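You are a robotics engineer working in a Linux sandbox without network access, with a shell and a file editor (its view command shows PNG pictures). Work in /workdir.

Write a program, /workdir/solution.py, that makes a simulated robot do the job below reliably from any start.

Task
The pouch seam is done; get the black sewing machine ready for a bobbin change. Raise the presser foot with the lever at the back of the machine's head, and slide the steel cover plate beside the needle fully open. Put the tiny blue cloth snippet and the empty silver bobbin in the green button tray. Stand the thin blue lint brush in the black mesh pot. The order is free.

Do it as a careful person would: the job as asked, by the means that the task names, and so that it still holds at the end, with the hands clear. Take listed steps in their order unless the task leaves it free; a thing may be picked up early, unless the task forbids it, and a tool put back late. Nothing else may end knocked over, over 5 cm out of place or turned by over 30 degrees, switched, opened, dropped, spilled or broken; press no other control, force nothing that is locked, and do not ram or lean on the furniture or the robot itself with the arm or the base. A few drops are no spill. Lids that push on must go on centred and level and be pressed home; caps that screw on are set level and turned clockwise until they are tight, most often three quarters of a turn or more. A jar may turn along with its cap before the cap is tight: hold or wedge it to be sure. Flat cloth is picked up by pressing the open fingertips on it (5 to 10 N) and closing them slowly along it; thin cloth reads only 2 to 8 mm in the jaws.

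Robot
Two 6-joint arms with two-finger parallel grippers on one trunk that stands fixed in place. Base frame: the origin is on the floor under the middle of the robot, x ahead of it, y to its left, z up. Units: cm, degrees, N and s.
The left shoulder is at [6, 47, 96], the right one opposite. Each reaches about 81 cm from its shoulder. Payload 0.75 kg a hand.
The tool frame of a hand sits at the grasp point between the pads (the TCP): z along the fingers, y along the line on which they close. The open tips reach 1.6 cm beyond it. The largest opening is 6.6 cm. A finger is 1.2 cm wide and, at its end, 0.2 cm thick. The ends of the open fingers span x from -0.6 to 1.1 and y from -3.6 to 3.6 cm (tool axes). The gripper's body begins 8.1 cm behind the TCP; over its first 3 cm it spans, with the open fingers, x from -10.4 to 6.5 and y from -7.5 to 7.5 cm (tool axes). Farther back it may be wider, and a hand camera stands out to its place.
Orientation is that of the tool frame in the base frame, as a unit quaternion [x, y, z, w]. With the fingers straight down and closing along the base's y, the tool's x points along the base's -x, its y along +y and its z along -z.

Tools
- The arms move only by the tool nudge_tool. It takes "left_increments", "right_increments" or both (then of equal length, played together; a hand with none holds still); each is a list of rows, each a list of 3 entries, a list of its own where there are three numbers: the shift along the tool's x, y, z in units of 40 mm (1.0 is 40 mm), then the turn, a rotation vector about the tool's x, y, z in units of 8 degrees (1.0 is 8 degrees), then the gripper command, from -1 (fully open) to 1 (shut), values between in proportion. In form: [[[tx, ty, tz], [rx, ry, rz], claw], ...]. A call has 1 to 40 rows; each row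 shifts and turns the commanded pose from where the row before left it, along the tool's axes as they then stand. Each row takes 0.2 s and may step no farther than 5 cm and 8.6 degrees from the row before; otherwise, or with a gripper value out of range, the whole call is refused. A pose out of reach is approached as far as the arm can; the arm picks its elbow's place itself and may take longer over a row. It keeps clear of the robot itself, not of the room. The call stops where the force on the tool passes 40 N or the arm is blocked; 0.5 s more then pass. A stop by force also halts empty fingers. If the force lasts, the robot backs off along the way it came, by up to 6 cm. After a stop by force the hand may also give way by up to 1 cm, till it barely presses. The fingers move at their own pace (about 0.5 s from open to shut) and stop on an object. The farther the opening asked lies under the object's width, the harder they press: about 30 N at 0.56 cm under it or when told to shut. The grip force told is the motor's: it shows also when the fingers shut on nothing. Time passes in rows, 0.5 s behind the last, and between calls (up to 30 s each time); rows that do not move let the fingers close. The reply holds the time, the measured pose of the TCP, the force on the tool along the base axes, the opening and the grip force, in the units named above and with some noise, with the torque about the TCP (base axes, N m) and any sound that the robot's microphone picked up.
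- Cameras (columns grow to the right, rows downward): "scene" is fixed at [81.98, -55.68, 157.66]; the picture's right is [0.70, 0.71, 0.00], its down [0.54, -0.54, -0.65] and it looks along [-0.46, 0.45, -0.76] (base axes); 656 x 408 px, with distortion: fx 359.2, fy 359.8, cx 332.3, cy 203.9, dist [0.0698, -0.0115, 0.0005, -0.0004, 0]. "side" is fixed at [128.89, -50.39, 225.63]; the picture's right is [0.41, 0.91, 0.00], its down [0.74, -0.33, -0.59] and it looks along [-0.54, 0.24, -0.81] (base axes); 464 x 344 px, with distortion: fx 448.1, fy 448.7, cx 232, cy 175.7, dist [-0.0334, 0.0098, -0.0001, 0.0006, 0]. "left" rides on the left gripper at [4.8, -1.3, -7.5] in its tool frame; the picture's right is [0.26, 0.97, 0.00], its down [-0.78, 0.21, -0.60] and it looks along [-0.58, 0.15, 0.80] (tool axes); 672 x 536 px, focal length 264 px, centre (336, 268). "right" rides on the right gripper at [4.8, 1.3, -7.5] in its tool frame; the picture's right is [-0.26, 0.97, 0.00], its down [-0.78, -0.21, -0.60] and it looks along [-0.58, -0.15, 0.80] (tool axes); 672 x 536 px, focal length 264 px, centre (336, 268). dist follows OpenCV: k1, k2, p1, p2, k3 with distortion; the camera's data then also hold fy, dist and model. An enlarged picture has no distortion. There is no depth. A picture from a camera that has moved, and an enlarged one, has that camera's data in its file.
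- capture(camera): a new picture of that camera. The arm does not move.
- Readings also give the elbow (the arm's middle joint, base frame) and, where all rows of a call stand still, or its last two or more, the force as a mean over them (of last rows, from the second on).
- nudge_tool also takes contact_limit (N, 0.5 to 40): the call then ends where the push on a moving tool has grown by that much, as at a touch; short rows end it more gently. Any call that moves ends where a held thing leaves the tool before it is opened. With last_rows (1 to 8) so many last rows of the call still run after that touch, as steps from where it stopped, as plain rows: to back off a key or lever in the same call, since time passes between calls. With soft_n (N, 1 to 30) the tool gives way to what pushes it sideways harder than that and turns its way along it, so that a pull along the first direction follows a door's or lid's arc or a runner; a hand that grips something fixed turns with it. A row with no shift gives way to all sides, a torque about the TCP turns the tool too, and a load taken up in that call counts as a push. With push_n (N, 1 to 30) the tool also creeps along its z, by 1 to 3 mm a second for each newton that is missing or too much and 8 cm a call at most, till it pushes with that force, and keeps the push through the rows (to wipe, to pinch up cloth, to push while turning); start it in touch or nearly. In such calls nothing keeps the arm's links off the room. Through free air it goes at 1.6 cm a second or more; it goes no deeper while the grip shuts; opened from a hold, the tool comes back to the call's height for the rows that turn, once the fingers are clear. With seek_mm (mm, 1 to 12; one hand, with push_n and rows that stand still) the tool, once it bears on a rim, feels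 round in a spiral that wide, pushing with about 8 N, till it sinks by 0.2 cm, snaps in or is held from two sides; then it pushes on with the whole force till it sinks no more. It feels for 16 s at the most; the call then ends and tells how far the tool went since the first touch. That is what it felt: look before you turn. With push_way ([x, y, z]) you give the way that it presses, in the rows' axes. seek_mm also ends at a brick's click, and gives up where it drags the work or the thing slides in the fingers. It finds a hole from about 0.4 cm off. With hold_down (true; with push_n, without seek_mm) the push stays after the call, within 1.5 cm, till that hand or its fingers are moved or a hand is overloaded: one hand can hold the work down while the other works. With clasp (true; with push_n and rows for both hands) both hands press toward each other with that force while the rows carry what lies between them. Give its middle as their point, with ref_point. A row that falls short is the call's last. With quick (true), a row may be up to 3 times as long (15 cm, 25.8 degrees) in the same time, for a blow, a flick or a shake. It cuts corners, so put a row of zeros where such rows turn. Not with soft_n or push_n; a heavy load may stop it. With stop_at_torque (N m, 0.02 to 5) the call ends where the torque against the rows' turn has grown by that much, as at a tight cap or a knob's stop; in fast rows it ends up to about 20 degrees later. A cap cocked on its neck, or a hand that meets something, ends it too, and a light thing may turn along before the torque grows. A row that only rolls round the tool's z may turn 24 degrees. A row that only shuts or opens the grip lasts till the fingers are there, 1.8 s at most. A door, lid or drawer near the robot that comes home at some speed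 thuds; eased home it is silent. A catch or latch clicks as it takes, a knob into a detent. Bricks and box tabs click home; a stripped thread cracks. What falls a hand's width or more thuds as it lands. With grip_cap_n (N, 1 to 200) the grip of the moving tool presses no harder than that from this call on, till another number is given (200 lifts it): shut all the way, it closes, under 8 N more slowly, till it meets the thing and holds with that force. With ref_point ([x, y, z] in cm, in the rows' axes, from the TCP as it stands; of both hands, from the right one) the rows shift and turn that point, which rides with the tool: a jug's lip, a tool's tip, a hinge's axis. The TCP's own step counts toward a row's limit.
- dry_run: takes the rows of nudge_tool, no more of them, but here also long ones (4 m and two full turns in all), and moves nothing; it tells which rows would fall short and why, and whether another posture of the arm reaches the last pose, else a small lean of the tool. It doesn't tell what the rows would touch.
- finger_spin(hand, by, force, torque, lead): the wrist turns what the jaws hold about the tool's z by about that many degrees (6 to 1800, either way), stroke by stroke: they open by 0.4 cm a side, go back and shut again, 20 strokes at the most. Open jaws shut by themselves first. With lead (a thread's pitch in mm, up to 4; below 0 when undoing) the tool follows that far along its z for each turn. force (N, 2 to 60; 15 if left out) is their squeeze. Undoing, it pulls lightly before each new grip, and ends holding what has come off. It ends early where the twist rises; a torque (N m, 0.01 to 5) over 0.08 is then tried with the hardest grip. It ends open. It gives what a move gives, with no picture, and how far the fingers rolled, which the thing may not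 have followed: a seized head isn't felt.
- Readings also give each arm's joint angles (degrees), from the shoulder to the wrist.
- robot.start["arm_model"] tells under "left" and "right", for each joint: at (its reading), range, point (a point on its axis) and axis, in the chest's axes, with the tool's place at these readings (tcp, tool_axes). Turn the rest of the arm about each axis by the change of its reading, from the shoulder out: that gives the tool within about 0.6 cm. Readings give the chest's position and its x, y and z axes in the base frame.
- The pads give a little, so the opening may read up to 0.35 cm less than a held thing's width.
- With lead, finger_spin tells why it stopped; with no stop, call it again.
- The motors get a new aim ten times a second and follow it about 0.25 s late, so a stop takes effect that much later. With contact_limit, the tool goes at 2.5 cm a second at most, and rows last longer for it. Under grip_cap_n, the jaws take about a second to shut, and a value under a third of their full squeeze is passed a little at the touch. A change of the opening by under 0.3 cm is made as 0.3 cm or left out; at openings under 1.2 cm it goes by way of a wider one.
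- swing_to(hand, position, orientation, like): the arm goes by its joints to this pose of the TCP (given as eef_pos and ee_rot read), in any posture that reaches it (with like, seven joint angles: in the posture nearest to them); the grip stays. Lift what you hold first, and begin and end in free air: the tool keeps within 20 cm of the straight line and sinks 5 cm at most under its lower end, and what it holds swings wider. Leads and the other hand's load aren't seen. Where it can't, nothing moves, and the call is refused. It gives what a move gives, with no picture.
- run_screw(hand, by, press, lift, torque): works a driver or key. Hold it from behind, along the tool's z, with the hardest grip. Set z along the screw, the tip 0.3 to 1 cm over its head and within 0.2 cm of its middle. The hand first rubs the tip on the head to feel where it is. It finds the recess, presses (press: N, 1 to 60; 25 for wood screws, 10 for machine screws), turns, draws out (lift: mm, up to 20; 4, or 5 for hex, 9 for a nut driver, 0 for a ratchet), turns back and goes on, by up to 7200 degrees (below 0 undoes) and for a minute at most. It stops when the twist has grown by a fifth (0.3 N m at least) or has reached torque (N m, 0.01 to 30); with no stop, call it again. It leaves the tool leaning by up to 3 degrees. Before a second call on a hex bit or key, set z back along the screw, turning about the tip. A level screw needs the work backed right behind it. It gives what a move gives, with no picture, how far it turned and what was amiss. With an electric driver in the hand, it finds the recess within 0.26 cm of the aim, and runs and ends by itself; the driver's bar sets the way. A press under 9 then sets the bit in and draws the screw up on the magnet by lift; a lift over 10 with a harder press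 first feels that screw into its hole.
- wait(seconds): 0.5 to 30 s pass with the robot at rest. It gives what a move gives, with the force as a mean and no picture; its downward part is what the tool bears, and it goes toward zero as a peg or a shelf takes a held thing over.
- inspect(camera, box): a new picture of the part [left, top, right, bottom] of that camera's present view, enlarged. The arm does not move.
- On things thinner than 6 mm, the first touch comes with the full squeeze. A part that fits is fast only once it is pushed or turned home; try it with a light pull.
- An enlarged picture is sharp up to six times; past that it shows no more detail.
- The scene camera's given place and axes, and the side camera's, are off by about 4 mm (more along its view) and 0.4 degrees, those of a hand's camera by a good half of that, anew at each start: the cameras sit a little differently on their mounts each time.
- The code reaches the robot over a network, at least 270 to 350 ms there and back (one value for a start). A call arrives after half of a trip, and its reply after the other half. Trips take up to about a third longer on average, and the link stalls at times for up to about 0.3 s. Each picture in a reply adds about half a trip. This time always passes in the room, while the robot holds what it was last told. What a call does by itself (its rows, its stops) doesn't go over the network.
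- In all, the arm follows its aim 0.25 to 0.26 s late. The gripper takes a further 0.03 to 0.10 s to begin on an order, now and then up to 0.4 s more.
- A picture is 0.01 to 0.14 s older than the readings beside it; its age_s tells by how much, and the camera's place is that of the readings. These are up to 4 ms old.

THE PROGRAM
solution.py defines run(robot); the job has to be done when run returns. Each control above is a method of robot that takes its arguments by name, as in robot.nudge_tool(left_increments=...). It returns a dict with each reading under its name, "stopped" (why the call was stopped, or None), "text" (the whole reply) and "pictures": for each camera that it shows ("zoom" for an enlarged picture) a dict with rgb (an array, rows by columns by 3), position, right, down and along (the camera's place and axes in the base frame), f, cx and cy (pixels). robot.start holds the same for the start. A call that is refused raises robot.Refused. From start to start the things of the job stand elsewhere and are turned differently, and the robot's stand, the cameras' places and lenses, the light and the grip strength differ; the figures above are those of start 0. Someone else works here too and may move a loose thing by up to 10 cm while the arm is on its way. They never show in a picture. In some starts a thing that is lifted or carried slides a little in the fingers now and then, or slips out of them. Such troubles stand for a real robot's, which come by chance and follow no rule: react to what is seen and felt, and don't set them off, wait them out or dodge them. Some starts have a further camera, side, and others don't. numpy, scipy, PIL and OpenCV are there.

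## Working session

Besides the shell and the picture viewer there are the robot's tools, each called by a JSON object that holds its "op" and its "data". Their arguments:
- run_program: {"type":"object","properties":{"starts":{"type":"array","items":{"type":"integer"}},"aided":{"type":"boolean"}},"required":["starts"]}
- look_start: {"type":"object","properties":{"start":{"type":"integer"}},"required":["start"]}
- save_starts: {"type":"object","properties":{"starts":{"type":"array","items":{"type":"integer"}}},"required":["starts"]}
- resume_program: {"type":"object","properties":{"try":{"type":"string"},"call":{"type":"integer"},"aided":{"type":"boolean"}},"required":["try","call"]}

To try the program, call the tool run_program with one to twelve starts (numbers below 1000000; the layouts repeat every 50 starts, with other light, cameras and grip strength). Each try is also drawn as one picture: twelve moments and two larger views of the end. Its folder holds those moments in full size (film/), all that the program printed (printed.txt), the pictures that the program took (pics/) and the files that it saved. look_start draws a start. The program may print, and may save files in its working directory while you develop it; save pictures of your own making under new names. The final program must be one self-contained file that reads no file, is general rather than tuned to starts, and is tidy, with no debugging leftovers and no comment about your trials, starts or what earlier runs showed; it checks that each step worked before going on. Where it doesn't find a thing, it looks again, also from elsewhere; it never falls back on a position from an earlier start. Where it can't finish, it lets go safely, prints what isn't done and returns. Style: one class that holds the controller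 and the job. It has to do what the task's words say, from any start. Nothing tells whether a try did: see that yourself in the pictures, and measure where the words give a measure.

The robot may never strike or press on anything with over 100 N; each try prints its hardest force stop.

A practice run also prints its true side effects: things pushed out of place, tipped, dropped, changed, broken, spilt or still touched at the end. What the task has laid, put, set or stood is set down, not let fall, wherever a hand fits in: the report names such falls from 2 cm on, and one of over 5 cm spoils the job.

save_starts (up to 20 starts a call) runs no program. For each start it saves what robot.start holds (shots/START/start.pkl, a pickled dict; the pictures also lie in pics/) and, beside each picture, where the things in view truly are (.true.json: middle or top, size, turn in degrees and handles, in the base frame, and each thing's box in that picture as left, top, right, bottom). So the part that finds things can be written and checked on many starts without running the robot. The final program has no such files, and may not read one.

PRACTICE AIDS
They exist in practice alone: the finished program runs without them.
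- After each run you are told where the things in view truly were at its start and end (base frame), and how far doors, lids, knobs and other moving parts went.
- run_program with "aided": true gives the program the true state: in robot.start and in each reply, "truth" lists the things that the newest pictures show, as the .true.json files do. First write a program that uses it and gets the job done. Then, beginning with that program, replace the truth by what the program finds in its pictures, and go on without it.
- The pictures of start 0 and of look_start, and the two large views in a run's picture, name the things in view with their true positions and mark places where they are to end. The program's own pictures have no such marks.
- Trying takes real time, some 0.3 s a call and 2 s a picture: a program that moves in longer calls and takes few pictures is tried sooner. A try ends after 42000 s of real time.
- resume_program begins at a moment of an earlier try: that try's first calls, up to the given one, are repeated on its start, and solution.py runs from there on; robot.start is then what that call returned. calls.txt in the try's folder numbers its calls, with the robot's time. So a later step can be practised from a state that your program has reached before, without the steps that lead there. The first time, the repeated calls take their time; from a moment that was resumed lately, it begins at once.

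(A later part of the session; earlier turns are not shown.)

```bash
cd /workdir; cat src/0_head.py src/a_core.py
```

```text
"""Gets the sewing machine ready for a bobbin change and tidies the table leaf beside it."""

import itertools
import math
from functools import partial
from types import SimpleNamespace

import cv2
import numpy as np
from scipy.optimize import least_squares
from scipy.spatial.transform import Rotation

STEPS = {"foot": "raise the presser foot", "plate": "slide the cover plate open", "snippet": "put the snippet in the tray",
         "bobbin": "put the empty bobbin in the tray", "brush": "stand the lint brush in the pot"}

# Lengths are in cm, angles in degrees.
TOP = 75.8
WORK_AREA = np.array([[22.0, -48.0], [76.0, 46.0]])
FULL_OPENING = 6.6

# The things of the job.
TRAY_SIDE, TRAY_HEIGHT, BUTTON_TOP = 10.0, 2.6, TOP + 0.8
POT_RADIUS, POT_HEIGHT, POT_FLOOR = 4.0, 9.8, TOP + 0.4
BOBBIN_RADIUS, BOBBIN_HEIGHT = 1.0, 1.2
BRUSH_LENGTH, HANDLE_LENGTH, BRUSH_HEIGHT = 15.0, 11.3, 0.8

# The machine, from the middle of its shut cover plate: x across the bed, y toward the hand wheel.
BED_TOP = 76.0
BED_OUTLINE = [(-7.5 - 3.2j, -3.3 - 3.2j), (3.3 - 3.2j, 7.7 - 3.2j), (-8.8 - 2j, -8.8 + 12j), (9.05 - 2j, 9.05 + 20j)]
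PLATE_OUTLINE = [(-3 - 3.15j, 3 - 3.15j), (-3.1 - 3j, -3.1 + 3j), (3.1 - 3j, 3.1 + 3j), (-3 + 3.2j, 3 + 3.2j)]
LEVER_PIVOT, LEVER_PADDLE, LEVER_SWING = np.array([-3.5, 4.7, 87.2]), np.array([-5.7, 4.7, 82.6]), 80.0
PLATE_LENGTH, PLATE_TRAVEL = 6.35, 5.2
LEAF_MIDDLE, LEAF_HALF = np.array([3.0, -31.0]), np.array([17.8, 22.3])

# For each thing to carry: the jaws' opening to take it, and the widths that they read on it.
OPENING = {"bobbin": 3.4, "snippet": 2.2, "brush": 3.0}
HELD_WIDTH = {"bobbin": (0.9, 2.5), "snippet": (0.03, 1.0), "brush": (0.45, 1.9)}
RETREAT = 7.0

# A vessel whose outline fits less well than this is partly hidden, and its place is unsure.
CLEAR_FIT = {"tray": 0.26, "pot": 0.41}

# In N. Folded cloth is held lightly, or it jumps away when it is let go.
CLOTH_SQUEEZE, FULL_SQUEEZE = 7, 200

# Upright shapes to keep clear of: middle, half sides, rounding, top, and whether hollow.
SHAPES = {
    "machine": [((0, 6), (3.5, 3.8), 0, 96.5, False), ((-1.9, 2.4), (1.4, 1.3), 0, 87.6, False),
                ((-6, 4.7), (3, 0.6), 0, 89.3, False), ((0, 24), (5, 16), 0, 100, False)],
    "tray": [((0, 0), (4.1, 4.1), 1.0, TOP + TRAY_HEIGHT, True)],
    "pot": [((0, 0), (0, 0), POT_RADIUS, TOP + POT_HEIGHT, False)],
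    "brush": [((0, 0), (BRUSH_LENGTH / 2, 0.7), 0, TOP + BRUSH_HEIGHT, False)],
    "filled pot": [((0, 0), (0, 0), 6.0, POT_FLOOR + BRUSH_LENGTH, False)],
    "snippet": [((0, 0), (1.2, 0), 0.4, TOP + 0.4, False)],
    "bobbin": [((0, 0), (0, 0), BOBBIN_RADIUS, TOP + BOBBIN_HEIGHT, False)],
    "wound bobbin": [((0, 0), (0, 0), BOBBIN_RADIUS, TOP + BOBBIN_HEIGHT, False)],
}

# Farther than this from shoulder to wrist, an arm is too stretched to move and feel well.
LONGEST_SPAN = 58.0

# Stances of the hands, high over the table: place, heading and lean.
WAYPOINT = {"left": ([24, 22, 110], -50), "right": ([32, -28, 106], 30)}
PARKED = {"left": ([12, 72, 112], 76), "right": ([24, -50, 110], -10)}
OUTLOOKS = {
    "left": [([32, 8, 106], -50), ([32, 8, 106], 30), ([38, 0, 100], -50, 25), ([30, -2, 98], 0, 40),
             ([36, -2, 97], -10, 10), ([26, 6, 100], 10, 40), ([28, 18, 106], -70, -5)],
    "right": [([32, -24, 104], 20), ([38, -18, 96], -30), ([38, -18, 96], 115), ([50, -14, 96], 35, 30),
              ([44, -28, 96], 90, 35), ([42, -22, 96], -60, 30), ([36, -10, 104], 55, -10)],
}
SWEEP = [([x, y, 96], heading, 20) for x, y, heading in (
    (34, -32, 0), (46, -36, 10), (50, -22, 30), (34, -16, 20), (34, -6, 60), (48, -8, 45), (44, -20, -50), (44, -28, 100))]

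# In the tool frame: the middle of the fingers' pads, and the middle and half width of their ends.
PAD, TIP, TIP_HALF = np.array([0.25, 0.0, 0.8]), np.array([0.25, 0.0, 1.6]), 0.63

# How far each joint stays behind its command, for its friction.
FRICTION_LAG = np.array([0.13, 1.05, 0.55, 0.1, 0.35, 0.15])

# Expected size of an arm's errors: six joint offsets, three sags, then turn and shift of the
# hand camera on its mount, and of the map against the base.
ERROR_SPREAD = np.array([2, 2, 2, 4, 4, 4] + [0.6] * 3 + [0.25] * 6 + [0.35] * 3 + [0.7] * 3)


class BobbinChange:
    def __init__(self, robot):
        self.robot = robot
        self.reading = robot.start
        self.arms = {hand: self.make_arm(hand) for hand in ("left", "right")}
        self.left, self.right = self.arms["left"], self.arms["right"]
        self.grid = self.make_grid(WORK_AREA[0] - 4, WORK_AREA[1] + 4, 0.1)
        self.map_detail = self.map_valid = None
        self.things = {}
        self.held = None
        self.missed = []
        self.tray_before = {}
        self.tray_spots = []
        self.pot_filled = False

    # ------------------------------------------------------------ geometry

    @staticmethod
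    def pose(place, axes=None):
        matrix = np.eye(4)
        matrix[:3, 3] = place
        if axes is not None:
            matrix[:3, :3] = axes
        return matrix

    @staticmethod
    def turn(axis, degrees):
        i, j = {"x": (1, 2), "y": (2, 0), "z": (0, 1)}[axis]
        c, s = math.cos(math.radians(degrees)), math.sin(math.radians(degrees))
        matrix = np.eye(3)
        matrix[i, i], matrix[i, j], matrix[j, i], matrix[j, j] = c, -s, s, c
        return matrix

    @staticmethod
    def carry(pose, points):
        return np.asarray(points, float) @ pose[:3, :3].T + pose[:3, 3]

    @staticmethod
    def heading(vector):
        return math.degrees(math.atan2(vector[1], vector[0]))

    def shifted(self, pose, shift):
        return self.pose(pose[:3, 3] + shift, pose[:3, :3])

    def between(self, start, goal, share):
        spin = Rotation.from_matrix(start[:3, :3].T @ goal[:3, :3]).as_rotvec()
        return self.pose(start[:3, 3] + share * (goal - start)[:3, 3],
                         start[:3, :3] @ Rotation.from_rotvec(share * spin).as_matrix())

    @staticmethod
    def gap(start, goal):
        """Distance and angle between two poses."""
        cosine = (np.sum(start[:3, :3] * goal[:3, :3]) - 1) / 2
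        return np.linalg.norm((goal - start)[:3, 3]), math.degrees(math.acos(np.clip(cosine, -1, 1)))

    def pointing(self, heading, lean=0.0, roll=0.0):
        """Tool axes: fingers leaning from straight down toward a heading, rolled about their own line."""
        return self.turn("z", heading) @ self.turn("y", 180 - lean) @ self.turn("z", roll)

    # ---------------------------------------------------------- kinematics

    def make_arm(self, hand):
        start = self.robot.start
        model = start["arm_model"][hand]
        point = np.array(model["point"])
        upper = point[3] - point[1]
        tool = self.pose(np.add(start["chest position"], model["tcp"]), np.array(model["tool_axes"]).T)
        return SimpleNamespace(
            name=hand, side=np.sign(model["axis"][0][2]),
            shoulder=point[1] + start["chest position"],
            upper=np.linalg.norm(upper), fore=np.linalg.norm(point[5] - point[3]),
            palm=np.linalg.norm(model["tcp"] - point[5]),
            crank=math.degrees(math.atan2(math.hypot(*upper[:2]), upper[2])) - model["at"][1],
            limits=np.delete(model["range"], 2, axis=0),
            mount=np.linalg.inv(tool) @ self.stated_pose(start["pictures"][hand]),
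            errors=np.zeros(len(ERROR_SPREAD)), fixes=[], lag=FRICTION_LAG.copy(), lead=np.zeros(6),
            excess=np.zeros(6), opening=min(start[hand + "_gripper_width"], FULL_OPENING))

    def links(self, arm, joints):
        """Elbow, wrist and tool pose at these joint angles."""
        waist, shoulder, elbow, twist, pitch, roll = joints
        base = self.turn("z", arm.side * waist)
        bend = arm.shoulder + arm.upper * (base @ self.turn("y", shoulder + arm.crank))[:, 2]
        fore = base @ self.turn("y", shoulder + elbow)
        wrist = bend + arm.fore * fore[:, 2]
        axes = fore @ self.turn("z", arm.side * twist) @ self.turn("y", pitch) @ self.turn("z", arm.side * roll)
        return bend, wrist, self.pose(wrist + arm.palm * axes[:, 2], axes)

    def joints(self, arm, pose):
        """Joint angles for a tool pose, elbow up and wrist bent forward."""
        way = pose[:3, 3] - arm.palm * pose[:3, 2] - arm.shoulder
        span = min(np.linalg.norm(way), arm.upper + arm.fore - 1e-6)
        inner = [math.degrees(math.acos(min(1.0, (a * a + span * span - b * b) / (2 * a * span))))
                 for a, b in ((arm.upper, arm.fore), (arm.fore, arm.upper))]
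        slope = math.degrees(math.atan2(math.hypot(*way[:2]), way[2]))
        waist, shoulder = self.heading(way), slope - inner[0] - arm.crank
        rest = (self.turn("z", waist) @ self.turn("y", slope + inner[1])).T @ pose[:3, :3]
        return np.array([arm.side * waist, shoulder, slope + inner[1] - shoulder,
                         arm.side * self.heading(rest[:2, 2]),
                         math.degrees(math.acos(np.clip(rest[2, 2], -1, 1))),
                         arm.side * self.heading([-rest[2, 0], rest[2, 1]])])

    def joint_errors(self, arm, joints, errors):
        """Offsets of the joints, and their sag under the arm's weight."""
        _, shoulder, elbow, twist, pitch, _ = np.radians(joints)
        wrist = np.sin(shoulder + elbow) * np.cos(pitch) + np.cos(shoulder + elbow) * np.sin(pitch) * np.cos(twist)
        fore = np.sin(shoulder + elbow) + wrist / 3
        upper = np.sin(shoulder + math.radians(arm.crank)) + fore
        return errors[:6] + [0, errors[6] * upper / 2, errors[7] * fore, 0, errors[8] * wrist, 0]

    def small_pose(self, six):
        return self.pose(six[3:], Rotation.from_rotvec(six[:3], degrees=True).as_matrix())

    def map_offset(self, errors):
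        middle = self.pose([*WORK_AREA.mean(axis=0), TOP])
        return middle @ self.small_pose(errors[15:21]) @ np.linalg.inv(middle)

    def true_pose(self, arm, read, errors=None):
        """Where the tool lies on the map when the motors read this pose."""
        errors = arm.errors if errors is None else errors
        joints = self.joints(arm, read)
        return self.map_offset(errors) @ self.links(arm, joints + self.joint_errors(arm, joints, errors))[2]

    def motor_joints(self, arm, pose):
        """Motor angles that bring the tool to this pose on the map."""
        joints = self.joints(arm, np.linalg.inv(self.map_offset(arm.errors)) @ pose)
        return joints - self.joint_errors(arm, joints, arm.errors)

    def read_pose(self, arm):
        return self.pose(self.reading[arm.name + "_eef_pos"],
                         Rotation.from_quat(self.reading[arm.name + "_ee_rot"]).as_matrix())

    def where(self, arm):
        return self.true_pose(arm, self.read_pose(arm))

    def width(self, arm):
        return self.reading[arm.name + "_gripper_width"]

    # -------------------------------------------------------------- motion

    def rows(self, arm, path):
        """Rows that lead the commanded pose through a list of poses, from the first on."""
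        rows, claw = [], self.claw(arm.opening)
        for here, goal in zip(path, path[1:]):
            shift = goal[:3, 3] - here[:3, 3]
            spin = Rotation.from_matrix(here[:3, :3].T @ goal[:3, :3]).as_rotvec(degrees=True)
            count = max(1, math.ceil(np.linalg.norm(shift) / 4.8), math.ceil(np.linalg.norm(spin) / 8.3))
            for i in range(count):
                axes = here[:3, :3] @ Rotation.from_rotvec(spin * i / count, degrees=True).as_matrix()
                rows.append([(axes.T @ shift / count / 4).tolist(), (spin / count / 8).tolist(), claw])
        return rows

    @staticmethod
    def claw(opening):
        return float(np.clip(1 - 2 * opening / FULL_OPENING, -1, 1))

    def send(self, arm, rows, **options):
        """Plays rows; False if the robot stopped them."""
        for first in range(0, len(rows), 40):
            self.reading = self.robot.nudge_tool(**{arm.name + "_increments": rows[first:first + 40]}, **options)
            if self.reading["stopped"]:
                arm.lead[:] = arm.excess[:] = 0
                return False
        return True

    def follow(self, arm, postures, **options):
        """Moves through motor postures, each joint's command running ahead by the lag of its friction."""
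        postures = [self.joints(arm, self.read_pose(arm)), *postures]
        leads = [arm.lead]
        for before, after in zip(postures, postures[1:]):
            leads.append(np.clip(leads[-1] + (after - before) / 0.06, -1, 1))
        path = [self.links(arm, posture + lead * arm.lag)[2] for posture, lead in zip(postures, leads)]
        arm.lead = leads[-1]
        if not self.send(arm, self.rows(arm, path), **options):
            return False
        if not options:
            short = postures[-1] - self.joints(arm, self.read_pose(arm))
            arm.excess += short
            learned = arm.lag + 0.08 * (leads[-1] - leads[0]) * np.clip(short + 0.15 * arm.lag * -leads[-1], -1, 1)
            arm.lag = np.clip(learned, 0.3 * FRICTION_LAG, 1.6 * FRICTION_LAG)
        return True

    def ease_off(self, arm):
        """Takes back what the command has run ahead of a blocked arm, so that it doesn't spring when it comes free."""
        here = self.joints(arm, self.read_pose(arm))
        self.send(arm, self.rows(arm, [self.links(arm, here + share * arm.excess)[2] for share in (1, 0.5, 0)]))
        arm.excess[:] = 0

    def glide(self, arm, *poses, step=1.5, **options):
        """Moves in straight lines through poses on the map, this far in each row."""
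        postures, here = [], self.where(arm)
        for goal in poses:
            count = max(1, math.ceil(np.divide(self.gap(here, goal), (step, 7)).max()))
            postures += [self.motor_joints(arm, self.between(here, goal, (i + 1) / count)) for i in range(count)]
            here = goal
        return self.follow(arm, postures, **options)

    def settle(self, arm, pose, within=0.12, step=1.0, tries=5):
        """Moves to a pose, and corrects what friction and sag leave; False if it is stopped or stays far off."""
        for _ in range(tries):
            before = self.distance(arm, pose)
            if before < within:
                break
            if not self.glide(arm, pose, step=step) or self.distance(arm, pose) > max(0.9 * before, within + 0.9):
                return False
        return self.distance(arm, pose) < within + 0.6

    def distance(self, arm, pose):
        return self.gap(self.where(arm), pose)[0]

    def swing(self, arm, *poses):
        """Moves through poses on the map, evenly in the joints."""
        here, postures = self.joints(arm, self.read_pose(arm)), []
        for goal in (self.motor_joints(arm, pose) for pose in poses):
            way = np.linalg.norm(self.links(arm, goal)[2][:3, 3] - self.links(arm, here)[2][:3, 3])
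            count = max(1, math.ceil(np.abs(goal - here).max() / 6), math.ceil(way / 3))
            postures += list(np.linspace(here, goal, count + 1)[1:])
            here = goal
        return self.follow(arm, postures)

    def jaws(self, arm, *openings, **options):
        """Takes the fingers through these openings, a row for each, and gives the width that they end at."""
        arm.opening = openings[-1]
        self.send(arm, [[[0, 0, 0], [0, 0, 0], self.claw(opening)] for opening in openings], **options)
        return self.width(arm)
```

```bash
cd /workdir; cat src/f_job.py
```

```text
    # --------------------------------------------------------- the machine

    def at_machine(self, place, axes, point):
        """The tool pose that puts a point of the hand at a place of the machine."""
        return self.frame(self.things["machine"]) @ self.pose(place, axes) @ self.pose(-point)

    def lever_pose(self, angle):
        paddle = LEVER_PIVOT + self.turn("y", angle) @ (LEVER_PADDLE - LEVER_PIVOT)
        return self.at_machine(paddle, self.pointing(0, 55), PAD)

    def lever_angle(self):
        """The lever's angle, if its paddle is between the left pads."""
        pads = self.carry(np.linalg.inv(self.frame(self.things["machine"])) @ self.where(self.left), PAD)
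        now, down = pads - LEVER_PIVOT, LEVER_PADDLE - LEVER_PIVOT
        return self.heading([-now[2], -now[0]]) - self.heading([-down[2], -down[0]])

    def pinch_lever(self, angle):
        """Closes the left fingers where the paddle is at this angle; True if it is there."""
        arm, grip = self.left, self.lever_pose(angle)
        self.settle(arm, grip @ self.pose([0, 0, -4]), within=0.3)
        self.settle(arm, grip)
        return 0.8 < self.jaws(arm, 0) < 1.5

    def leave_lever(self):
        self.ease_off(self.left)
        self.say(self.left, "eased")
        self.jaws(self.left, 3.0)
        self.say(self.left, "let go")
        self.glide(self.left, self.where(self.left) @ self.pose([0, 0, -4.5]))

    def swing_lever(self):
        """Draws the pinched paddle along its arc until it meets its stop."""
        for _ in range(18):
            angle = self.lever_angle()
            step = 12 if angle < LEVER_SWING - 22 else 5
            self.glide(self.left, self.lever_pose(angle + step / 2), self.lever_pose(angle + step), step=0.5)
            self.debug("lever", self.lever_angle(), np.linalg.norm(self.reading["left_force"]))
            stalled = angle > LEVER_SWING - 8 and self.lever_angle() < angle + 2
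            pressed = self.lever_angle() > LEVER_SWING - 3 and np.linalg.norm(self.reading["left_force"]) > 30
            if stalled or pressed or self.width(self.left) < 0.4:
                break

    def raise_foot(self):
        arm = self.left
        self.take_turn(arm)
        arm.opening = 3.0
        if not self.travel(arm, self.lever_pose(40) @ self.pose([0, 0, -7])):
            return False
        for angle in (0, 0, 25, 50):
            if self.pinch_lever(angle):
                self.swing_lever()
                self.leave_lever()
                if self.pinch_lever(LEVER_SWING):
                    self.leave_lever()
                    return True
            self.leave_lever()
        return False

    def plate_travel(self):
        """How far the cover plate stands open; None if no hand can see it."""
        target = self.carry(self.frame(self.things["machine"]), [0, -2.5, BED_TOP])
        for heading in (40, 90, 0):
            choices = [self.outlook(arm, target, heading) for arm in self.arms.values()]
            choice = min(filter(None, choices), key=lambda choice: choice.cost, default=None)
            view = choice and self.view_from(choice.arm, choice.pose)
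            travel = view and self.see_plate(view)
            if travel is not None:
                return travel
        return None

    def plate_touch(self, arm, along, like=None):
        """The best pose with a shut fingertip on the plate's track, turned little against another."""
        options = []
        for angles in itertools.product(range(-10, 111, 10), range(10, 46, 5), range(-180, 180, 15)):
            axes = self.pointing(*angles)
            cost = angles[1] / 90 if like is None else 2 * np.sum((axes - like[:3, :3]) ** 2)
            if cost < 2:
                corner = TIP - [TIP_HALF * np.sign(axes[2, 0]), 0, 0]
                options.append(self.option(cost, self.at_machine([0.6, along, BED_TOP], axes, corner)))
        return self.best(arm, options, self.hand_points(arm, 0), self.solids(), 0.5, 2.5)

    def plate_stroke(self, travel):
        """With which arm and between which poses to draw the plate out, or part of the way where room is short."""
        start, rest = min(-1.6, 1.6 - travel), PLATE_TRAVEL - travel + 1.0
        strokes = []
        for arm in self.arms.values():
            first = self.plate_touch(arm, start)
            for length, cost in ((rest, 0), (min(rest, 3.4), 2)):
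                last = first and self.plate_touch(arm, start - length, first.pose)
                if last is not None:
                    strokes.append(self.option(cost + first.cost + last.cost, first.pose, last.pose, arm=arm, length=length))
        return min(strokes, key=lambda stroke: stroke.cost, default=None)

    def press_down(self, arm, force):
        return {"push_n": force, "push_way": (-self.read_pose(arm)[2, :3]).tolist()}

    def draw_plate(self, stroke, force):
        """Presses the shut fingertips on the plate and draws them along its track."""
        arm, (first, last) = stroke.arm, stroke.poses
        self.debug("stroke", arm.name, stroke.cost, stroke.length, force)
        self.take_turn(arm)
        arm.opening = 0
        if not self.travel(arm, self.shifted(self.between(first, last, 2.5 / stroke.length), [0, 0, 3.5])):
            return
        if self.settle(arm, self.shifted(first, [0, 0, 1.0]), within=0.2):
            self.settle(arm, self.shifted(first, [0, 0, 0.1]), within=0.15, tries=2)
            self.jaws(arm, *[0] * 6, **self.press_down(arm, force))
            self.say(arm, "press %s" % first[:3, 3])
            for share in (0.3, 0.6, 0.9, 1, 1, 1):
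                goal = self.between(first, last, share)
                goal[2, 3] = self.where(arm)[2, 3]
                if self.distance(arm, goal) > 0.3:
                    self.glide(arm, goal, step=0.3, **self.press_down(arm, force))
            self.say(arm, "drag %s" % last[:3, 3])
        self.settle(arm, self.shifted(self.where(arm), [0, 0, 3]), within=0.6)

    def open_plate(self):
        travel, force = 0.0, 12
        for _ in range(6):
            stroke = self.plate_stroke(travel)
            if stroke is None:
                break
            self.draw_plate(stroke, force)
            before, travel = travel, self.plate_travel()
            if travel is None:
                break
            if travel > PLATE_TRAVEL - 0.25:
                return True
            if travel < before + stroke.length - 1:
                force = min(force + 6, 28)
        return False

    # ------------------------------------------------- taking and carrying

    def grip_pose(self, place, axes, level, opening=0.0):
        """The tool pose with its pads over a place and its lowest fingertip at a level."""
        pose = self.pose([*place, 0], axes) @ self.pose([-TIP[0], 0, -1.15])
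        lowest = TIP - np.sign(axes[2]) * [TIP_HALF, opening / 2, 0]
        return self.shifted(pose, [0, 0, level - self.carry(pose, lowest)[2]])

    def best_grip(self, name, options, least=-0.1):
        """The best of these grips; those like one that has missed count as worse."""
        for option in options:
            option.cost += sum(np.all(np.less(self.gap(option.pose, pose), (2, 12))) for pose in self.missed)
        return self.best(self.right, options, self.hand_points(self.right, OPENING[name]), self.solids(but=[name]), least, 1.5)

    def holds(self, name):
        low, high = HELD_WIDTH[name]
        return low < self.width(self.right) < high

    def pick(self, name, grip, points):
        """Takes a thing and lifts it; False if it has been moved meanwhile or doesn't come along."""
        arm, place = self.right, self.things[name].place
        arm.opening = OPENING[name]
        self.debug("grip", name, grip.pose[2, :3], grip.cost, grip.room, place)
        if not self.travel(arm, self.shifted(grip.pose, [0, 0, 4])) or self.has_moved(name):
            return False
        pose = self.shifted(grip.pose, [*(self.things[name].place - place), 0])
        self.missed.append(pose)
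        if not (self.settle(arm, self.shifted(pose, [0, 0, 1.5]), within=0.15) and self.settle(arm, pose, within=0.15, tries=3)):
            self.say(arm, "BLOCKED %s" % pose[:3, 3])
            self.ease_off(arm)
            self.settle(arm, self.shifted(pose, [0, 0, 4]), within=0.8)
            return False
        self.say(arm, "at %s" % pose[:3, 3])
        if name == "snippet":
            self.jaws(arm, *[arm.opening] * 5, **self.press_down(arm, 5))
            self.say(arm, "press")
            self.jaws(arm, *np.linspace(arm.opening, 0, 8), 0, 0, 0, grip_cap_n=CLOTH_SQUEEZE, **self.press_down(arm, 5))
        else:
            self.jaws(arm, 0)
        self.say(arm, "shut")
        if self.holds(name):
            self.held = SimpleNamespace(name=name, points=points, origin=pose)
            self.settle(arm, self.shifted(pose, [0, 0, 3]), within=0.8, step=0.6)
            self.say(arm, "lifted")
        if not self.holds(name):
            self.release(name)
            return False
        self.missed.clear()
        del self.things[name]
        return True

    def release(self, name, backward=False):
        """Opens the fingers and draws them away, upward or along their own line."""
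        arm, self.held = self.right, None
        self.debug("excess", arm.excess)
        self.ease_off(arm)
        self.say(arm, "eased")
        if name == "snippet":
            self.jaws(arm, 0, 0, 0, grip_cap_n=CLOTH_SQUEEZE / 2)
            self.jaws(arm, *np.repeat([0.55, 0.9, 1.3], 3))
        self.jaws(arm, OPENING[name] - 0.4, grip_cap_n=FULL_SQUEEZE)
        here = self.where(arm)
        self.settle(arm, here @ self.pose([0, 0, -RETREAT]) if backward else self.shifted(here, [0, 0, 4]), within=0.8)

    def put_back(self):
        """Sets what is held down where it was taken."""
        arm, held = self.right, self.held
        if self.holds(held.name):
            self.travel(arm, self.shifted(held.origin, [0, 0, 3]))
            self.settle(arm, self.shifted(held.origin, [0, 0, 0.2]), within=0.2)
        self.release(held.name)

    def deliver(self, vessel, plan, height):
        """Lowers what is held into a vessel, by the spot that a plan gives; None if that fails."""
        arm, name = self.right, self.held.name
        for _ in range(5):
            spot = plan()
            if spot is None:
                break
            self.debug("spot", vessel, spot.cost, spot.room, self.things[vessel].place)
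            above = self.shifted(spot.pose, [0, 0, height])
            arrived = self.travel(arm, above)
            if not self.holds(name):
                self.say(arm, "LOST")
                break
            moved = self.has_moved(vessel)
            self.say(arm, "over %s %s" % (arrived, moved))
            if moved is None and self.find(vessel) is None:
                break
            if arrived and moved is False:
                self.settle(arm, spot.pose, within=0.25, step=1.0, tries=3)
                if self.distance(arm, spot.pose) < 1.6 and not self.has_moved(vessel):
                    self.say(arm, "down")
                    return spot
                self.settle(arm, above, within=0.6)
        self.put_back()
        return None

    # ------------------------------------------------------------ the tray

    def tray_spot(self, name, up=None):
        """How to hold the hand to set a thing down in the tray, if it may be with this way in the hand up."""
        arm, tray = self.right, self.things["tray"]
        options = []
        for cell in np.ndindex(5, 5):
            offset = self.turn("z", tray.yaw)[:2, :2] @ (np.array(cell) - 2) * 1.1
            place = tray.place + offset
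            colours = np.concatenate([self.ring(tray.view, place, radius, BUTTON_TOP) for radius in (0.5, 1.0)])
            cost = colours.std(axis=0).mean() if name == "bobbin" else 0
            cost += np.sum(offset ** 2) / 12 + 3 * sum(np.linalg.norm(offset - other) < 2.2 for other in self.tray_spots)
            for swerve, lean, drop in itertools.product((0, -20, 20), range(0, 61, 10), (0.4, 1.0, 1.5)):
                axes = self.pointing(self.bearing(arm, place) + swerve, lean)
                tipping = 0 if up is None else 7 * np.linalg.norm(axes[2] - up)
                options.append(self.option(cost + lean / 45 + 2 * drop + tipping,
                                           self.grip_pose(place, axes, BUTTON_TOP + drop), offset=offset))
        return self.best(arm, options, self.hand_points(arm, 3.0), self.solids(but=[name]), 0.2, 1.5)

    def snippet_grip(self):
        """The grip on the snippet, closing along it if there is room."""
        snippet, options = self.things["snippet"], []
        for turn, lean in itertools.product(range(0, 360, 15), range(-30, 56, 5)):
            pose = self.grip_pose(snippet.place, self.pointing(snippet.yaw + turn, lean), TOP + 0.05)
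            options.append(self.option(abs(lean) / 45 + 1 - abs(math.sin(math.radians(turn))), pose))
        return self.best_grip("snippet", options)

    def bobbin_grip(self):
        """The grip on the bobbin, if it may be at the lean that the tray will need."""
        spot, options = self.tray_spot("bobbin"), []
        for heading, bank, lean in itertools.product(range(0, 360, 15), (0, -12, 12, -22, 22), range(-30, 56, 5)):
            axes = self.turn("z", heading) @ self.turn("x", bank) @ self.pointing(0, lean)
            tipping = 0 if spot is None else 5 * np.linalg.norm(axes[2] - spot.pose[2, :3])
            pose = self.grip_pose(self.things["bobbin"].place, axes, TOP + (0.05 if bank else 0.2), OPENING["bobbin"] - 0.6)
            options.append(self.option(abs(lean) / 90 + abs(bank) / 10 + tipping, pose))
        return self.best_grip("bobbin", options)

    def stow(self, name):
        """Puts the snippet or the bobbin in the tray."""
        points = TIP + np.array(list(itertools.product((-1, 1), (-1, 1), (-0.5, 0.6))))
        for _ in range(7):
            tray = self.find("tray")
            if tray is None:
                return False
            if self.in_tray(name):
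                del self.tray_before[name]
                return True
            if self.find(name) is None:
                return any("tray" in self.note(self.look_at("tray", aside)) and self.in_tray(name) for aside in (50, -50))
            grip = self.bobbin_grip() if name == "bobbin" else self.snippet_grip()
            if grip is None:
                return False
            picked = self.pick(name, grip, points)
            self.tray_before[name] = tray
            if picked:
                spot = self.deliver("tray", partial(self.tray_spot, name, grip.pose[2, :3] if name == "bobbin" else None), 4)
                if spot is not None:
                    self.release(name)
                    self.tray_spots.append(spot.offset)
        return False

    # ------------------------------------------------------------ the brush

    def lying(self, brush):
        return self.frame(brush, TOP + BRUSH_HEIGHT / 2)

    def brush_grip(self, along, lean, roll, skew=0, bank=0):
        """A grip across the brush, with the brush's pose in the hand once the jaws have squared it."""
        spot = self.lying(self.things["brush"]) @ self.pose([along, 0, 0], self.turn("z", skew))
        axes = spot[:3, :3] @ self.turn("x", bank) @ self.pointing(180, lean, roll)
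        pose = self.grip_pose(spot[:2, 3], axes, TOP + (0.05 if bank else 0.12), OPENING["brush"] - 0.6)
        return self.option(abs(lean) / 45 + abs(skew) / 15 + abs(bank) / 10, pose,
                           hold=np.linalg.inv(pose) @ spot @ self.pose([-along, 0, 0]), layout=None)

    def brush_points(self, frame):
        return self.carry(frame, [[along, 0, 0] for along in np.linspace(-BRUSH_LENGTH / 2, BRUSH_LENGTH / 2, 16)])

    def pot_spot(self, hold):
        """How to hold the hand to stand the brush on the pot's floor, bristles up."""
        arm, pot = self.right, self.things["pot"]
        options = []
        for swerve, tilt in itertools.product(range(-105, 106, 15), (-10, 0, 10, 20)):
            standing = self.turn("z", self.bearing(arm, pot.place) + swerve) @ self.turn("y", -90 - tilt)
            brush = self.pose([*pot.place, POT_FLOOR + 4.6], standing) @ self.pose([BRUSH_LENGTH / 2 - 4.5, 0, 0])
            pose = brush @ np.linalg.inv(hold)
            options.append(self.option(abs(tilt) / 20, pose, self.shifted(pose, [0, 0, POT_HEIGHT + 2]),
                                       pose @ self.pose([0, 0, -RETREAT])))
        return self.best(arm, options, self.hand_points(arm, OPENING["brush"]), self.solids(but=["brush"]), 0.8)

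    def standing_holds(self):
        """The ways to hold the brush near its bristles that let it be stood in the pot, each with its cost."""
        holds = []
        for along, lean, roll in itertools.product((4.6, 3.0), range(-10, 51, 10), (0, 180)):
            grip = self.brush_grip(along, lean, roll)
            spot = self.pot_spot(grip.hold)
            if spot is not None:
                holds.append((grip.hold, grip.cost + spot.cost + (4.6 - along) / 3))
        return holds

    def standing_grip(self, brush, holds):
        """The best grip that takes a brush lying thus in one of these holds."""
        options = [self.option(cost, self.lying(brush) @ np.linalg.inv(hold), hold=hold, layout=None) for hold, cost in holds]
        return self.best_grip("brush", options, 0.3)

    def free_layouts(self):
        """Free places on the leaf to lay the brush with its bristles toward the arm, the handiest first."""
        machine, layouts = self.frame(self.things["machine"]), []
        walls = [(frame, half, rounding, math.inf, False) for frame, half, rounding, *_ in self.solids(but=["brush"])]
        for x, y, swerve in itertools.product(range(-12, 13, 3), range(-15, 16, 3), range(-90, 91, 30)):
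            place = self.carry(machine, [*(LEAF_MIDDLE + [x, y]), 0])[:2]
            layout = SimpleNamespace(place=place, yaw=self.bearing(self.right, place) + 180 + swerve)
            points = self.brush_points(self.frame(layout, TOP))
            room = min(self.clearance(np.eye(4), points, walls),
                       (LEAF_HALF - np.abs(self.carry(np.linalg.inv(machine), points)[:, :2] - LEAF_MIDDLE)).min())
            layout.cost = np.linalg.norm(place - self.things["brush"].place) / 12 + abs(swerve) / 90 + max(0, 4 - room)
            if room > 2:
                layouts.append(layout)
        return sorted(layouts, key=lambda layout: layout.cost)

    def turning_grip(self, holds):
        """A grip to lay the brush down again, turned so that it can be taken in one of these holds."""
        grips, others = [], self.solids(but=["brush"])
        for along, *angles in itertools.product((0, -2.5, 2.5, -5, 5), range(-40, 41, 10), (0, 180), (0, -25, 25), (0, -15, 15)):
            grip = self.best_grip("brush", [self.brush_grip(along, *angles)])
            if grip is not None and self.clearance(np.eye(4), self.brush_points(grip.pose @ grip.hold), others) > 0.7:
                grip.cost += abs(along) / 4
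                grips.append(grip)
        grips, turns = sorted(grips, key=lambda grip: grip.cost)[:60], []
        for layout in self.free_layouts():
            then = self.standing_grip(layout, holds)
            lay = then and self.best_grip("brush", [
                self.option(grip.cost, self.lying(layout) @ np.linalg.inv(grip.hold), grip=grip) for grip in grips], 0.5)
            if lay is not None:
                turns.append(self.option(lay.cost + then.cost + layout.cost, lay.grip.pose, lay.pose,
                                         hold=lay.grip.hold, layout=layout, room=lay.grip.room))
            if len(turns) == 20:
                break
        return min(turns, key=lambda turn: turn.cost, default=None)

    def brush_stands(self):
        """Whether a hand's view and the scene camera's show the brush in the pot."""
        pot = self.find("pot")
        if pot is None or "brush" in self.things:
            return False
        self.park(self.right)
        return self.in_pot([pot.view, self.look_closely("scene", np.array([*pot.place, TOP + 6]), 12)])

    def stand_brush(self):
        for _ in range(7):
            if self.pot_filled and self.brush_stands():
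                return True
            if self.find("pot") is None or self.find("brush") is None:
                return False
            self.pot_filled, holds = False, self.standing_holds()
            grip = self.standing_grip(self.things["brush"], holds) or self.turning_grip(holds)
            if grip is None:
                return False
            if not self.pick("brush", grip, self.brush_points(grip.hold)):
                continue
            if grip.layout is not None:
                self.held.origin = grip.poses[1]
                self.put_back()
                self.things["brush"] = grip.layout
                continue
            if self.deliver("pot", partial(self.pot_spot, grip.hold), POT_HEIGHT + 2) is not None:
                self.release("brush", backward=True)
            self.pot_filled = True
        return False

    # ------------------------------------------------------------- the job

    def strays(self, names):
        """Which of these things lie on the table after all."""
        for name in names:
            self.things.pop(name, None)
        seen = self.note(self.overview())
        return [name for name in names if name in seen and name in self.note(self.look_at(name))]

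    def attempt(self, action, *arguments):
        """What an action gives; None if the robot refuses one of its calls."""
        try:
            return action(*arguments)
        except self.robot.Refused as refusal:
            print("Refused:", refusal)
            return None

    def work(self):
        steps = {"foot": self.raise_foot, "plate": self.open_plate, "snippet": partial(self.stow, "snippet"),
                 "bobbin": partial(self.stow, "bobbin"), "brush": self.stand_brush}
        undone = list(steps)
        surveyed = any(self.attempt(self.survey, shift) for shift in ([0, 0, 0], [2, -3, 3], [-2, 2, 1]))
        self.debug({name: (thing.place, round(thing.yaw)) for name, thing in self.things.items()})
        for _ in range(3):
            if not (surveyed and undone):
                break
            for name in list(undone):
                if self.attempt(steps[name]):
                    undone.remove(name)
                if self.held is not None:
                    self.attempt(self.put_back)
                self.debug("==", name, name not in undone, self.reading["clock"])
            undone += self.attempt(self.strays, [name for name in OPENING if name not in undone]) or []
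        for arm in self.arms.values():
            self.attempt(self.park, arm)
        print("Not done: " + "; ".join(STEPS[name] for name in undone) if undone else "All done.")
```

```bash
cd /workdir; cat src/c_find.py
```

```text
    # ------------------------------------------------------ finding things

    def edges(self, view, grid, height):
        """Directions of the edges at this height, as doubled angles; a clear edge has length one."""
        flat = cv2.GaussianBlur(np.log(self.flatten(view, view.rgb, grid, height) + np.float32(10)), (0, 0), 0.8)
        field = ((cv2.Sobel(flat, -1, 0, 1) + 1j * cv2.Sobel(flat, -1, 1, 0)) ** 2).sum(axis=2)
        return field / (np.abs(field) + 0.6) * cv2.erode(self.covered(view, grid, height).astype(np.uint8), np.ones((7, 7)))

    @staticmethod
    def outline_fit(field, grid, *lines):
        """For every cell, how well edges follow these lines (complex points) drawn round it."""
        half = int(max(np.abs(line).max() for line in lines) / grid.cell) + 2
        kernel = np.zeros((2 * half + 1,) * 2, np.complex64)
        for line in lines:
            cells = np.rint(line / grid.cell) + half * (1 + 1j)
            np.add.at(kernel, (cells.real.astype(int), cells.imag.astype(int)), -np.exp(2j * np.angle(np.gradient(line))))
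        kernel /= sum(map(len, lines))
        return sum(cv2.filter2D(part(field).astype(np.float32), -1, part(kernel), borderType=cv2.BORDER_CONSTANT)
                   for part in (np.real, np.imag))

    @staticmethod
    def circle(radius):
        return radius * np.exp(2j * np.pi * np.arange(360) / 360)

    @staticmethod
    def peaks(score, grid, least, apart):
        """Places where a score stands out, the best first."""
        tops = np.argwhere((score > least) & (score >= cv2.dilate(score, np.ones((int(apart / grid.cell) | 1,) * 2))))
        return [(grid.low + cell * grid.cell, score[tuple(cell)])
                for cell in sorted(tops, key=lambda cell: -score[tuple(cell)])]

    def colours(self, view, points):
        """Logarithms of the colours at which a view shows these points."""
        pixels = self.project(view, points).reshape(1, -1, 2).astype(np.float32)
        return np.log(cv2.remap(view.rgb, pixels, None, cv2.INTER_LINEAR)[0] + 4.0)

    def ring(self, view, place, radius, height):
        line = self.circle(radius)[::5]
        return self.colours(view, np.c_[place[0] + line.real, place[1] + line.imag, np.full(len(line), height)])

    @staticmethod
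    def patches(mask, grid):
        """Place, direction and size of each patch of a mask."""
        found = []
        for contour in cv2.findContours(mask.astype(np.uint8), cv2.RETR_EXTERNAL, cv2.CHAIN_APPROX_NONE)[0]:
            middle, sides, angle = cv2.minAreaRect(contour[:, 0, ::-1].copy())
            found.append(SimpleNamespace(
                place=grid.low + np.array(middle) * grid.cell, yaw=angle + 90 * (sides[1] > sides[0]),
                length=(max(sides) + 1) * grid.cell, breadth=(min(sides) + 1) * grid.cell,
                area=(cv2.contourArea(contour) + len(contour) / 2) * grid.cell ** 2))
        return sorted(found, key=lambda patch: -patch.area)

    def footprint(self, view, grid, mask, height):
        """A mask of a view as seen from above, for things at this height over the table."""
        flat = self.flatten(view, mask.astype(np.float32), grid, TOP + height) > 0.5
        return cv2.morphologyEx(flat.astype(np.uint8), cv2.MORPH_CLOSE, np.ones((3, 3)))

    def inside(self, place, name, half_sides):
        """Whether a place lies within a rectangle round a known thing."""
        if name not in self.things:
            return False
        thing = self.things[name]
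        return bool((np.abs((place - thing.place) @ self.turn("z", thing.yaw)[:2, :2]) < half_sides).all())

    def frame(self, thing, height=0.0):
        return self.pose([*thing.place, height], self.turn("z", thing.yaw))

    def turned_fit(self, field, grid, outline, yaws):
        """The place and turn at which an outline of straight pieces fits the edges best."""
        lines = [np.linspace(start, end, int(abs(end - start) * 10)) for start, end in outline]
        best = SimpleNamespace(score=0.0)
        for yaw in yaws:
            score = self.outline_fit(field, grid, *(line * np.exp(1j * math.radians(yaw)) for line in lines))
            if score.max() > best.score:
                cell = np.array(np.unravel_index(score.argmax(), score.shape))
                best = SimpleNamespace(place=grid.low + cell * grid.cell, yaw=yaw, score=score.max())
        return best

    def see_machine(self, views):
        """The middle of the shut cover plate, from the outline of the machine's bed."""
        grid = self.make_grid(*WORK_AREA, 0.1)
        field = sum(self.edges(view, grid, BED_TOP) for view in views)
        field /= np.maximum(sum(self.covered(view, grid, BED_TOP) for view in views), 1)
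        machine = self.turned_fit(field, grid, BED_OUTLINE + PLATE_OUTLINE, range(-10, 11))
        return machine if machine.score > 0.28 else None

    def see_plate(self, view):
        """How far the cover plate stands open, from the edges across its track; None if they don't show."""
        cell = 0.05
        across, along = np.linspace(-2.7, 2.7, 19), np.arange(4.0, -9.5, -cell)
        track = self.carry(self.frame(self.things["machine"]), [[x, y, BED_TOP] for x in across for y in along])
        colours = cv2.GaussianBlur(self.colours(view, track).reshape(len(across), len(along), 3), (7, 1), 1.2)
        steps = np.quantile(np.linalg.norm(np.gradient(colours, axis=1), axis=2), 0.35, axis=0)
        edge = steps / (steps + 0.06)
        length = round(PLATE_LENGTH / cell)
        score, travel = max(
            (edge[seam] + edge[seam + gap] + edge[seam + gap + length] - 2 * edge[seam + gap:][8:length - 8].max(), gap * cell)
            for seam in range(9, 24) for gap in range(round(PLATE_TRAVEL / cell) + 6))
        self.debug("plate", score, travel)
        return travel if score > 1.0 else None

    def see_tray(self, view, grid):
        red, green, blue = self.logs(view.rgb)
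        teal = (green - red > 0.25) & (blue - red > 0.1) & (green - blue > -0.15) & (green > 3.0)
        sides = [((half - 4j) * 1j ** k, (half + 4j) * 1j ** k) for half in (TRAY_SIDE / 2, TRAY_SIDE / 2 - 0.25)
                 for k in range(4)]
        for patch in self.patches(self.footprint(view, grid, teal, TRAY_HEIGHT / 2), grid)[:2]:
            if patch.area > 12 and patch.breadth > 3:
                near = self.make_grid(patch.place - 10, patch.place + 10, 0.1)
                field = sum(self.edges(view, near, TOP + height) / 2
                            * cv2.dilate(self.footprint(view, near, teal, height), np.ones((5, 5)))
                            for height in (0.5, TRAY_HEIGHT))
                tray = self.turned_fit(field, near, sides, range(0, 90, 3))
                if tray.score > 0.1:
                    return tray
        return None

    def see_pot(self, view, grid):
        rim = self.outline_fit(self.edges(view, grid, TOP + POT_HEIGHT), grid,
                               self.circle(POT_RADIUS), self.circle(POT_RADIUS - 0.3))
        foot = self.outline_fit(self.edges(view, grid, TOP + 0.3), grid, self.circle(POT_RADIUS))
        for place, score in self.peaks((rim + foot) / 2, grid, 0.33, 4):
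            return SimpleNamespace(place=place, yaw=0.0, score=score)
        return None

    def blueness(self, rgb):
        red, green, blue = self.logs(rgb, 0.7)
        return (blue - red > 0.45) & (blue - green > 0.25) & (blue > 3.4)

    def see_brush(self, view, grid):
        """The brush by its blue handle; its yaw points to the bristles."""
        blue = self.footprint(view, grid, self.blueness(view.rgb), BRUSH_HEIGHT / 2)
        thick = cv2.morphologyEx(blue, cv2.MORPH_OPEN, cv2.getStructuringElement(cv2.MORPH_ELLIPSE, (9, 9)))
        for handle in self.patches(thick, grid):
            if abs(handle.length - HANDLE_LENGTH) > 0.9 or handle.breadth > 2.2 or self.behind_pot(view, handle.place):
                continue
            ends = []
            for yaw in (handle.yaw, handle.yaw + 180):
                way = self.turn("z", yaw)[:2, 0]
                ferrule, bristles = (
                    self.ring(view, handle.place + (HANDLE_LENGTH / 2 + beyond) * way, 0.3, TOP + 0.7).mean(axis=0)
                    for beyond in (0.8, 2.6))
                likeness = min(ferrule.mean() - bristles.mean(), 1) - np.ptp(ferrule) - np.ptp(bristles)
                ends.append(SimpleNamespace(place=handle.place + (BRUSH_LENGTH - HANDLE_LENGTH) / 2 * way, yaw=yaw,
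                                            score=likeness))
            if abs(ends[0].score - ends[1].score) > 0.4:
                return max(ends, key=lambda end: end.score)
        return None

    def on_wood(self, view, place, radius):
        red, green, blue = self.ring(view, place, radius, TOP).T
        return ((red - blue > 0.08) & (red > green)).mean() > 0.45

    def see_snippet(self, view, grid):
        blue = self.footprint(view, grid, self.blueness(view.rgb), 0.2)
        if "brush" in self.things:
            half = np.array([[1, 1], [1, -1], [-1, -1], [-1, 1]]) * [BRUSH_LENGTH / 2 + 0.4, 0.95]
            corners = self.carry(self.frame(self.things["brush"]), np.c_[half, np.zeros(4)])[:, :2]
            cv2.fillConvexPoly(blue, np.rint((corners - grid.low) / grid.cell)[:, ::-1].astype(np.int32), 0)
        for patch in self.patches(blue, grid):
            if (patch.length < 4.2 and patch.breadth > 0.45 and 0.4 < patch.area < 3.6
                    and not self.inside(patch.place, "tray", TRAY_SIDE / 2) and self.on_wood(view, patch.place, 2.2)
                    and not self.behind_pot(view, patch.place)):
                return patch
        return None

    def behind_pot(self, view, place):
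        """Whether the brush that stands in the pot may be what a view shows at a place."""
        if not self.pot_filled:
            return False
        ray = np.linspace([*place, TOP], view.pose[:3, 3], 200)
        ray = ray[ray[:, 2] < POT_FLOOR + BRUSH_LENGTH]
        reach = np.maximum(POT_RADIUS, 0.6 * (ray[:, 2] - TOP))
        return bool((np.linalg.norm(ray[:, :2] - self.things["pot"].place, axis=1) < reach).any())

    def flanges(self, view, grid, height, least):
        """Places of discs with a hole in the middle, as big as a bobbin's."""
        field = self.edges(view, grid, height)
        score = np.minimum(self.outline_fit(field, grid, self.circle(BOBBIN_RADIUS)),
                           self.outline_fit(field, grid, self.circle(0.28)))
        return self.peaks(score, grid, least, 3.4)

    def see_bobbins(self, view, grid):
        """Bobbins on the table, each with the share of its side that shows thread; None if seen from straight above."""
        found = []
        for place, score in self.flanges(view, grid, TOP + BOBBIN_HEIGHT, 0.58):
            if self.inside(place, "tray", TRAY_SIDE / 2) or self.inside(place - [0, 15], "machine", [13, 19]):
                continue
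            way = view.pose[:3, 3] - [*place, TOP]
            red, green, blue = self.colours(view, [
                [*(place + 0.8 * self.turn("z", self.heading(way) + aside)[:2, 0]), TOP + height]
                for aside in range(-50, 51, 10) for height in (0.2, 0.35, 0.5, 0.65)]).T
            thread = ((red - green > 0.25) & (blue - green > 0.05)).mean()
            slanted = np.hypot(*way[:2]) > 0.4 * way[2]
            found.append(SimpleNamespace(place=place, yaw=0.0, score=score,
                                         thread=thread if slanted or thread > 0.2 else None))
        return found

    def see_tipped_bobbin(self, view, grid):
        """A bobbin on its side: a small clump of edges, grey in places, with bare wood all round."""
        edges = np.abs(self.edges(view, grid, TOP + BOBBIN_RADIUS)).astype(np.float32)
        offsets = np.hypot(*np.mgrid[-26:27, -26:27]) * grid.cell
        inner, outer = offsets < 1.2, (offsets > 1.9) & (offsets < 2.6)
        score = cv2.filter2D(edges, -1, inner / inner.sum() - 2 * outer / outer.sum(), borderType=cv2.BORDER_CONSTANT)
        wood = self.footprint(view, grid, self.woodiness(view.rgb), 0.5).astype(np.float32)
        score *= cv2.filter2D(wood, -1, outer / outer.sum(), borderType=cv2.BORDER_CONSTANT) > 0.93
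        for place, _ in self.peaks(score, grid, 0.4, 4):
            red, _, blue = np.concatenate([self.ring(view, place, radius, TOP + BOBBIN_RADIUS) for radius in (0.2, 0.6)]).T
            taken = any(self.inside(place, name, 2.5) for name in ("pot", "wound bobbin", "snippet"))
            if (np.abs(red - blue) < 0.3).mean() > 0.2 and not (taken or self.inside(place - [0, 15], "machine", [15, 25])):
                return SimpleNamespace(place=place, yaw=0.0)
        return None

    def in_tray(self, name):
        """Whether the newest view of the tray shows the bobbin, or blue cloth that an earlier one lacks."""
        if name in self.things or name not in self.tray_before:
            return False
        tray, before = self.things["tray"], self.tray_before[name]
        grid, old_grid = (self.make_grid(seen.place - 7, seen.place + 7, 0.1) for seen in (tray, before))
        if name == "bobbin":
            places = [place for height in (0.6, 1.2) for place, _ in self.flanges(tray.view, grid, BUTTON_TOP + height, 0.55)]
        else:
            blue, old = (self.footprint(view, cells, self.blueness(view.rgb), BUTTON_TOP - TOP)[:140, :140]
                         for view, cells in ((tray.view, grid), (before.view, old_grid)))
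            places = [patch.place for patch in self.patches(blue > cv2.dilate(old, np.ones((7, 7))), grid) if patch.area > 0.2]
        return any(self.inside(place, "tray", TRAY_SIDE / 2 - 0.4) for place in places)

    def in_pot(self, views):
        """Whether the views agree on a blue handle that rises from the pot's floor to its rim."""
        disc = np.array([cell for cell in itertools.product(np.arange(-3.6, 3.7, 0.4), repeat=2) if math.hypot(*cell) < 3.7])
        rise = np.linspace(0.1, 0.95, 10)[:, None, None, None]
        places = self.things["pot"].place + (1 - rise) * disc[:, None] + rise * disc[None]
        lines = np.concatenate([places, np.broadcast_to(POT_FLOOR + rise * 8.5, places[..., :1].shape)], axis=-1)
        shares = []
        for view in views:
            slack = int(view.lens[0, 0] / np.linalg.norm(view.pose[:3, 3] - lines[5, 0, 0])) | 1
            blue = cv2.dilate(self.blueness(view.rgb).astype(np.uint8), np.ones((slack, slack)))
            pixels = self.project(view, lines).reshape(len(rise) * len(disc), -1, 2).astype(np.float32)
            shares.append(cv2.remap(blue, pixels, None, cv2.INTER_NEAREST).reshape(len(rise), -1).mean(axis=0))
        self.debug("in pot", [share.max() for share in shares], np.min(shares, axis=0).max())
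        return np.min(shares, axis=0).max() >= 0.6

    def note(self, view):
        """Takes in the loose things that a view shows, and gives their names."""
        if view is None:
            return set()
        front = self.things["machine"].place[1] + 9
        grid, seen = self.make_grid(WORK_AREA[0], [WORK_AREA[1, 0], front], 0.1), set()

        def record(name, thing):
            if thing is None:
                return
            thing.view, known = view, self.things.get(name)
            clear = name not in CLEAR_FIT or thing.score > CLEAR_FIT[name]
            same = known is not None and np.linalg.norm(thing.place - known.place) < 1.2
            if known is None or (clear and (view.read is not None or not same)):
                self.things[name] = thing
            if known is None or clear or same:
                seen.add(name)

        record("tray", self.see_tray(view, grid))
        record("pot", self.see_pot(view, grid))
        if self.held is not None:
            return seen
        record("brush", self.see_brush(view, grid))
        record("snippet", self.see_snippet(view, grid))
        bobbins = self.see_bobbins(view, grid)
        for bobbin in bobbins:
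            if (bobbin.thread or 0) > 0.2:
                record("wound bobbin", bobbin)
                if self.inside(bobbin.place, "bobbin", 1.3):
                    del self.things["bobbin"]
        empty = [bobbin for bobbin in bobbins
                 if (bobbin.thread or 0) <= 0.2 and not self.inside(bobbin.place, "wound bobbin", 1.3)]
        if not empty and "bobbin" in self.tray_before:
            record("bobbin", self.see_tipped_bobbin(view, grid))
        record("bobbin", min(empty, default=None, key=lambda bobbin: (
            not self.inside(bobbin.place, "bobbin", 1.3), bobbin.thread is None)))
        return seen
```

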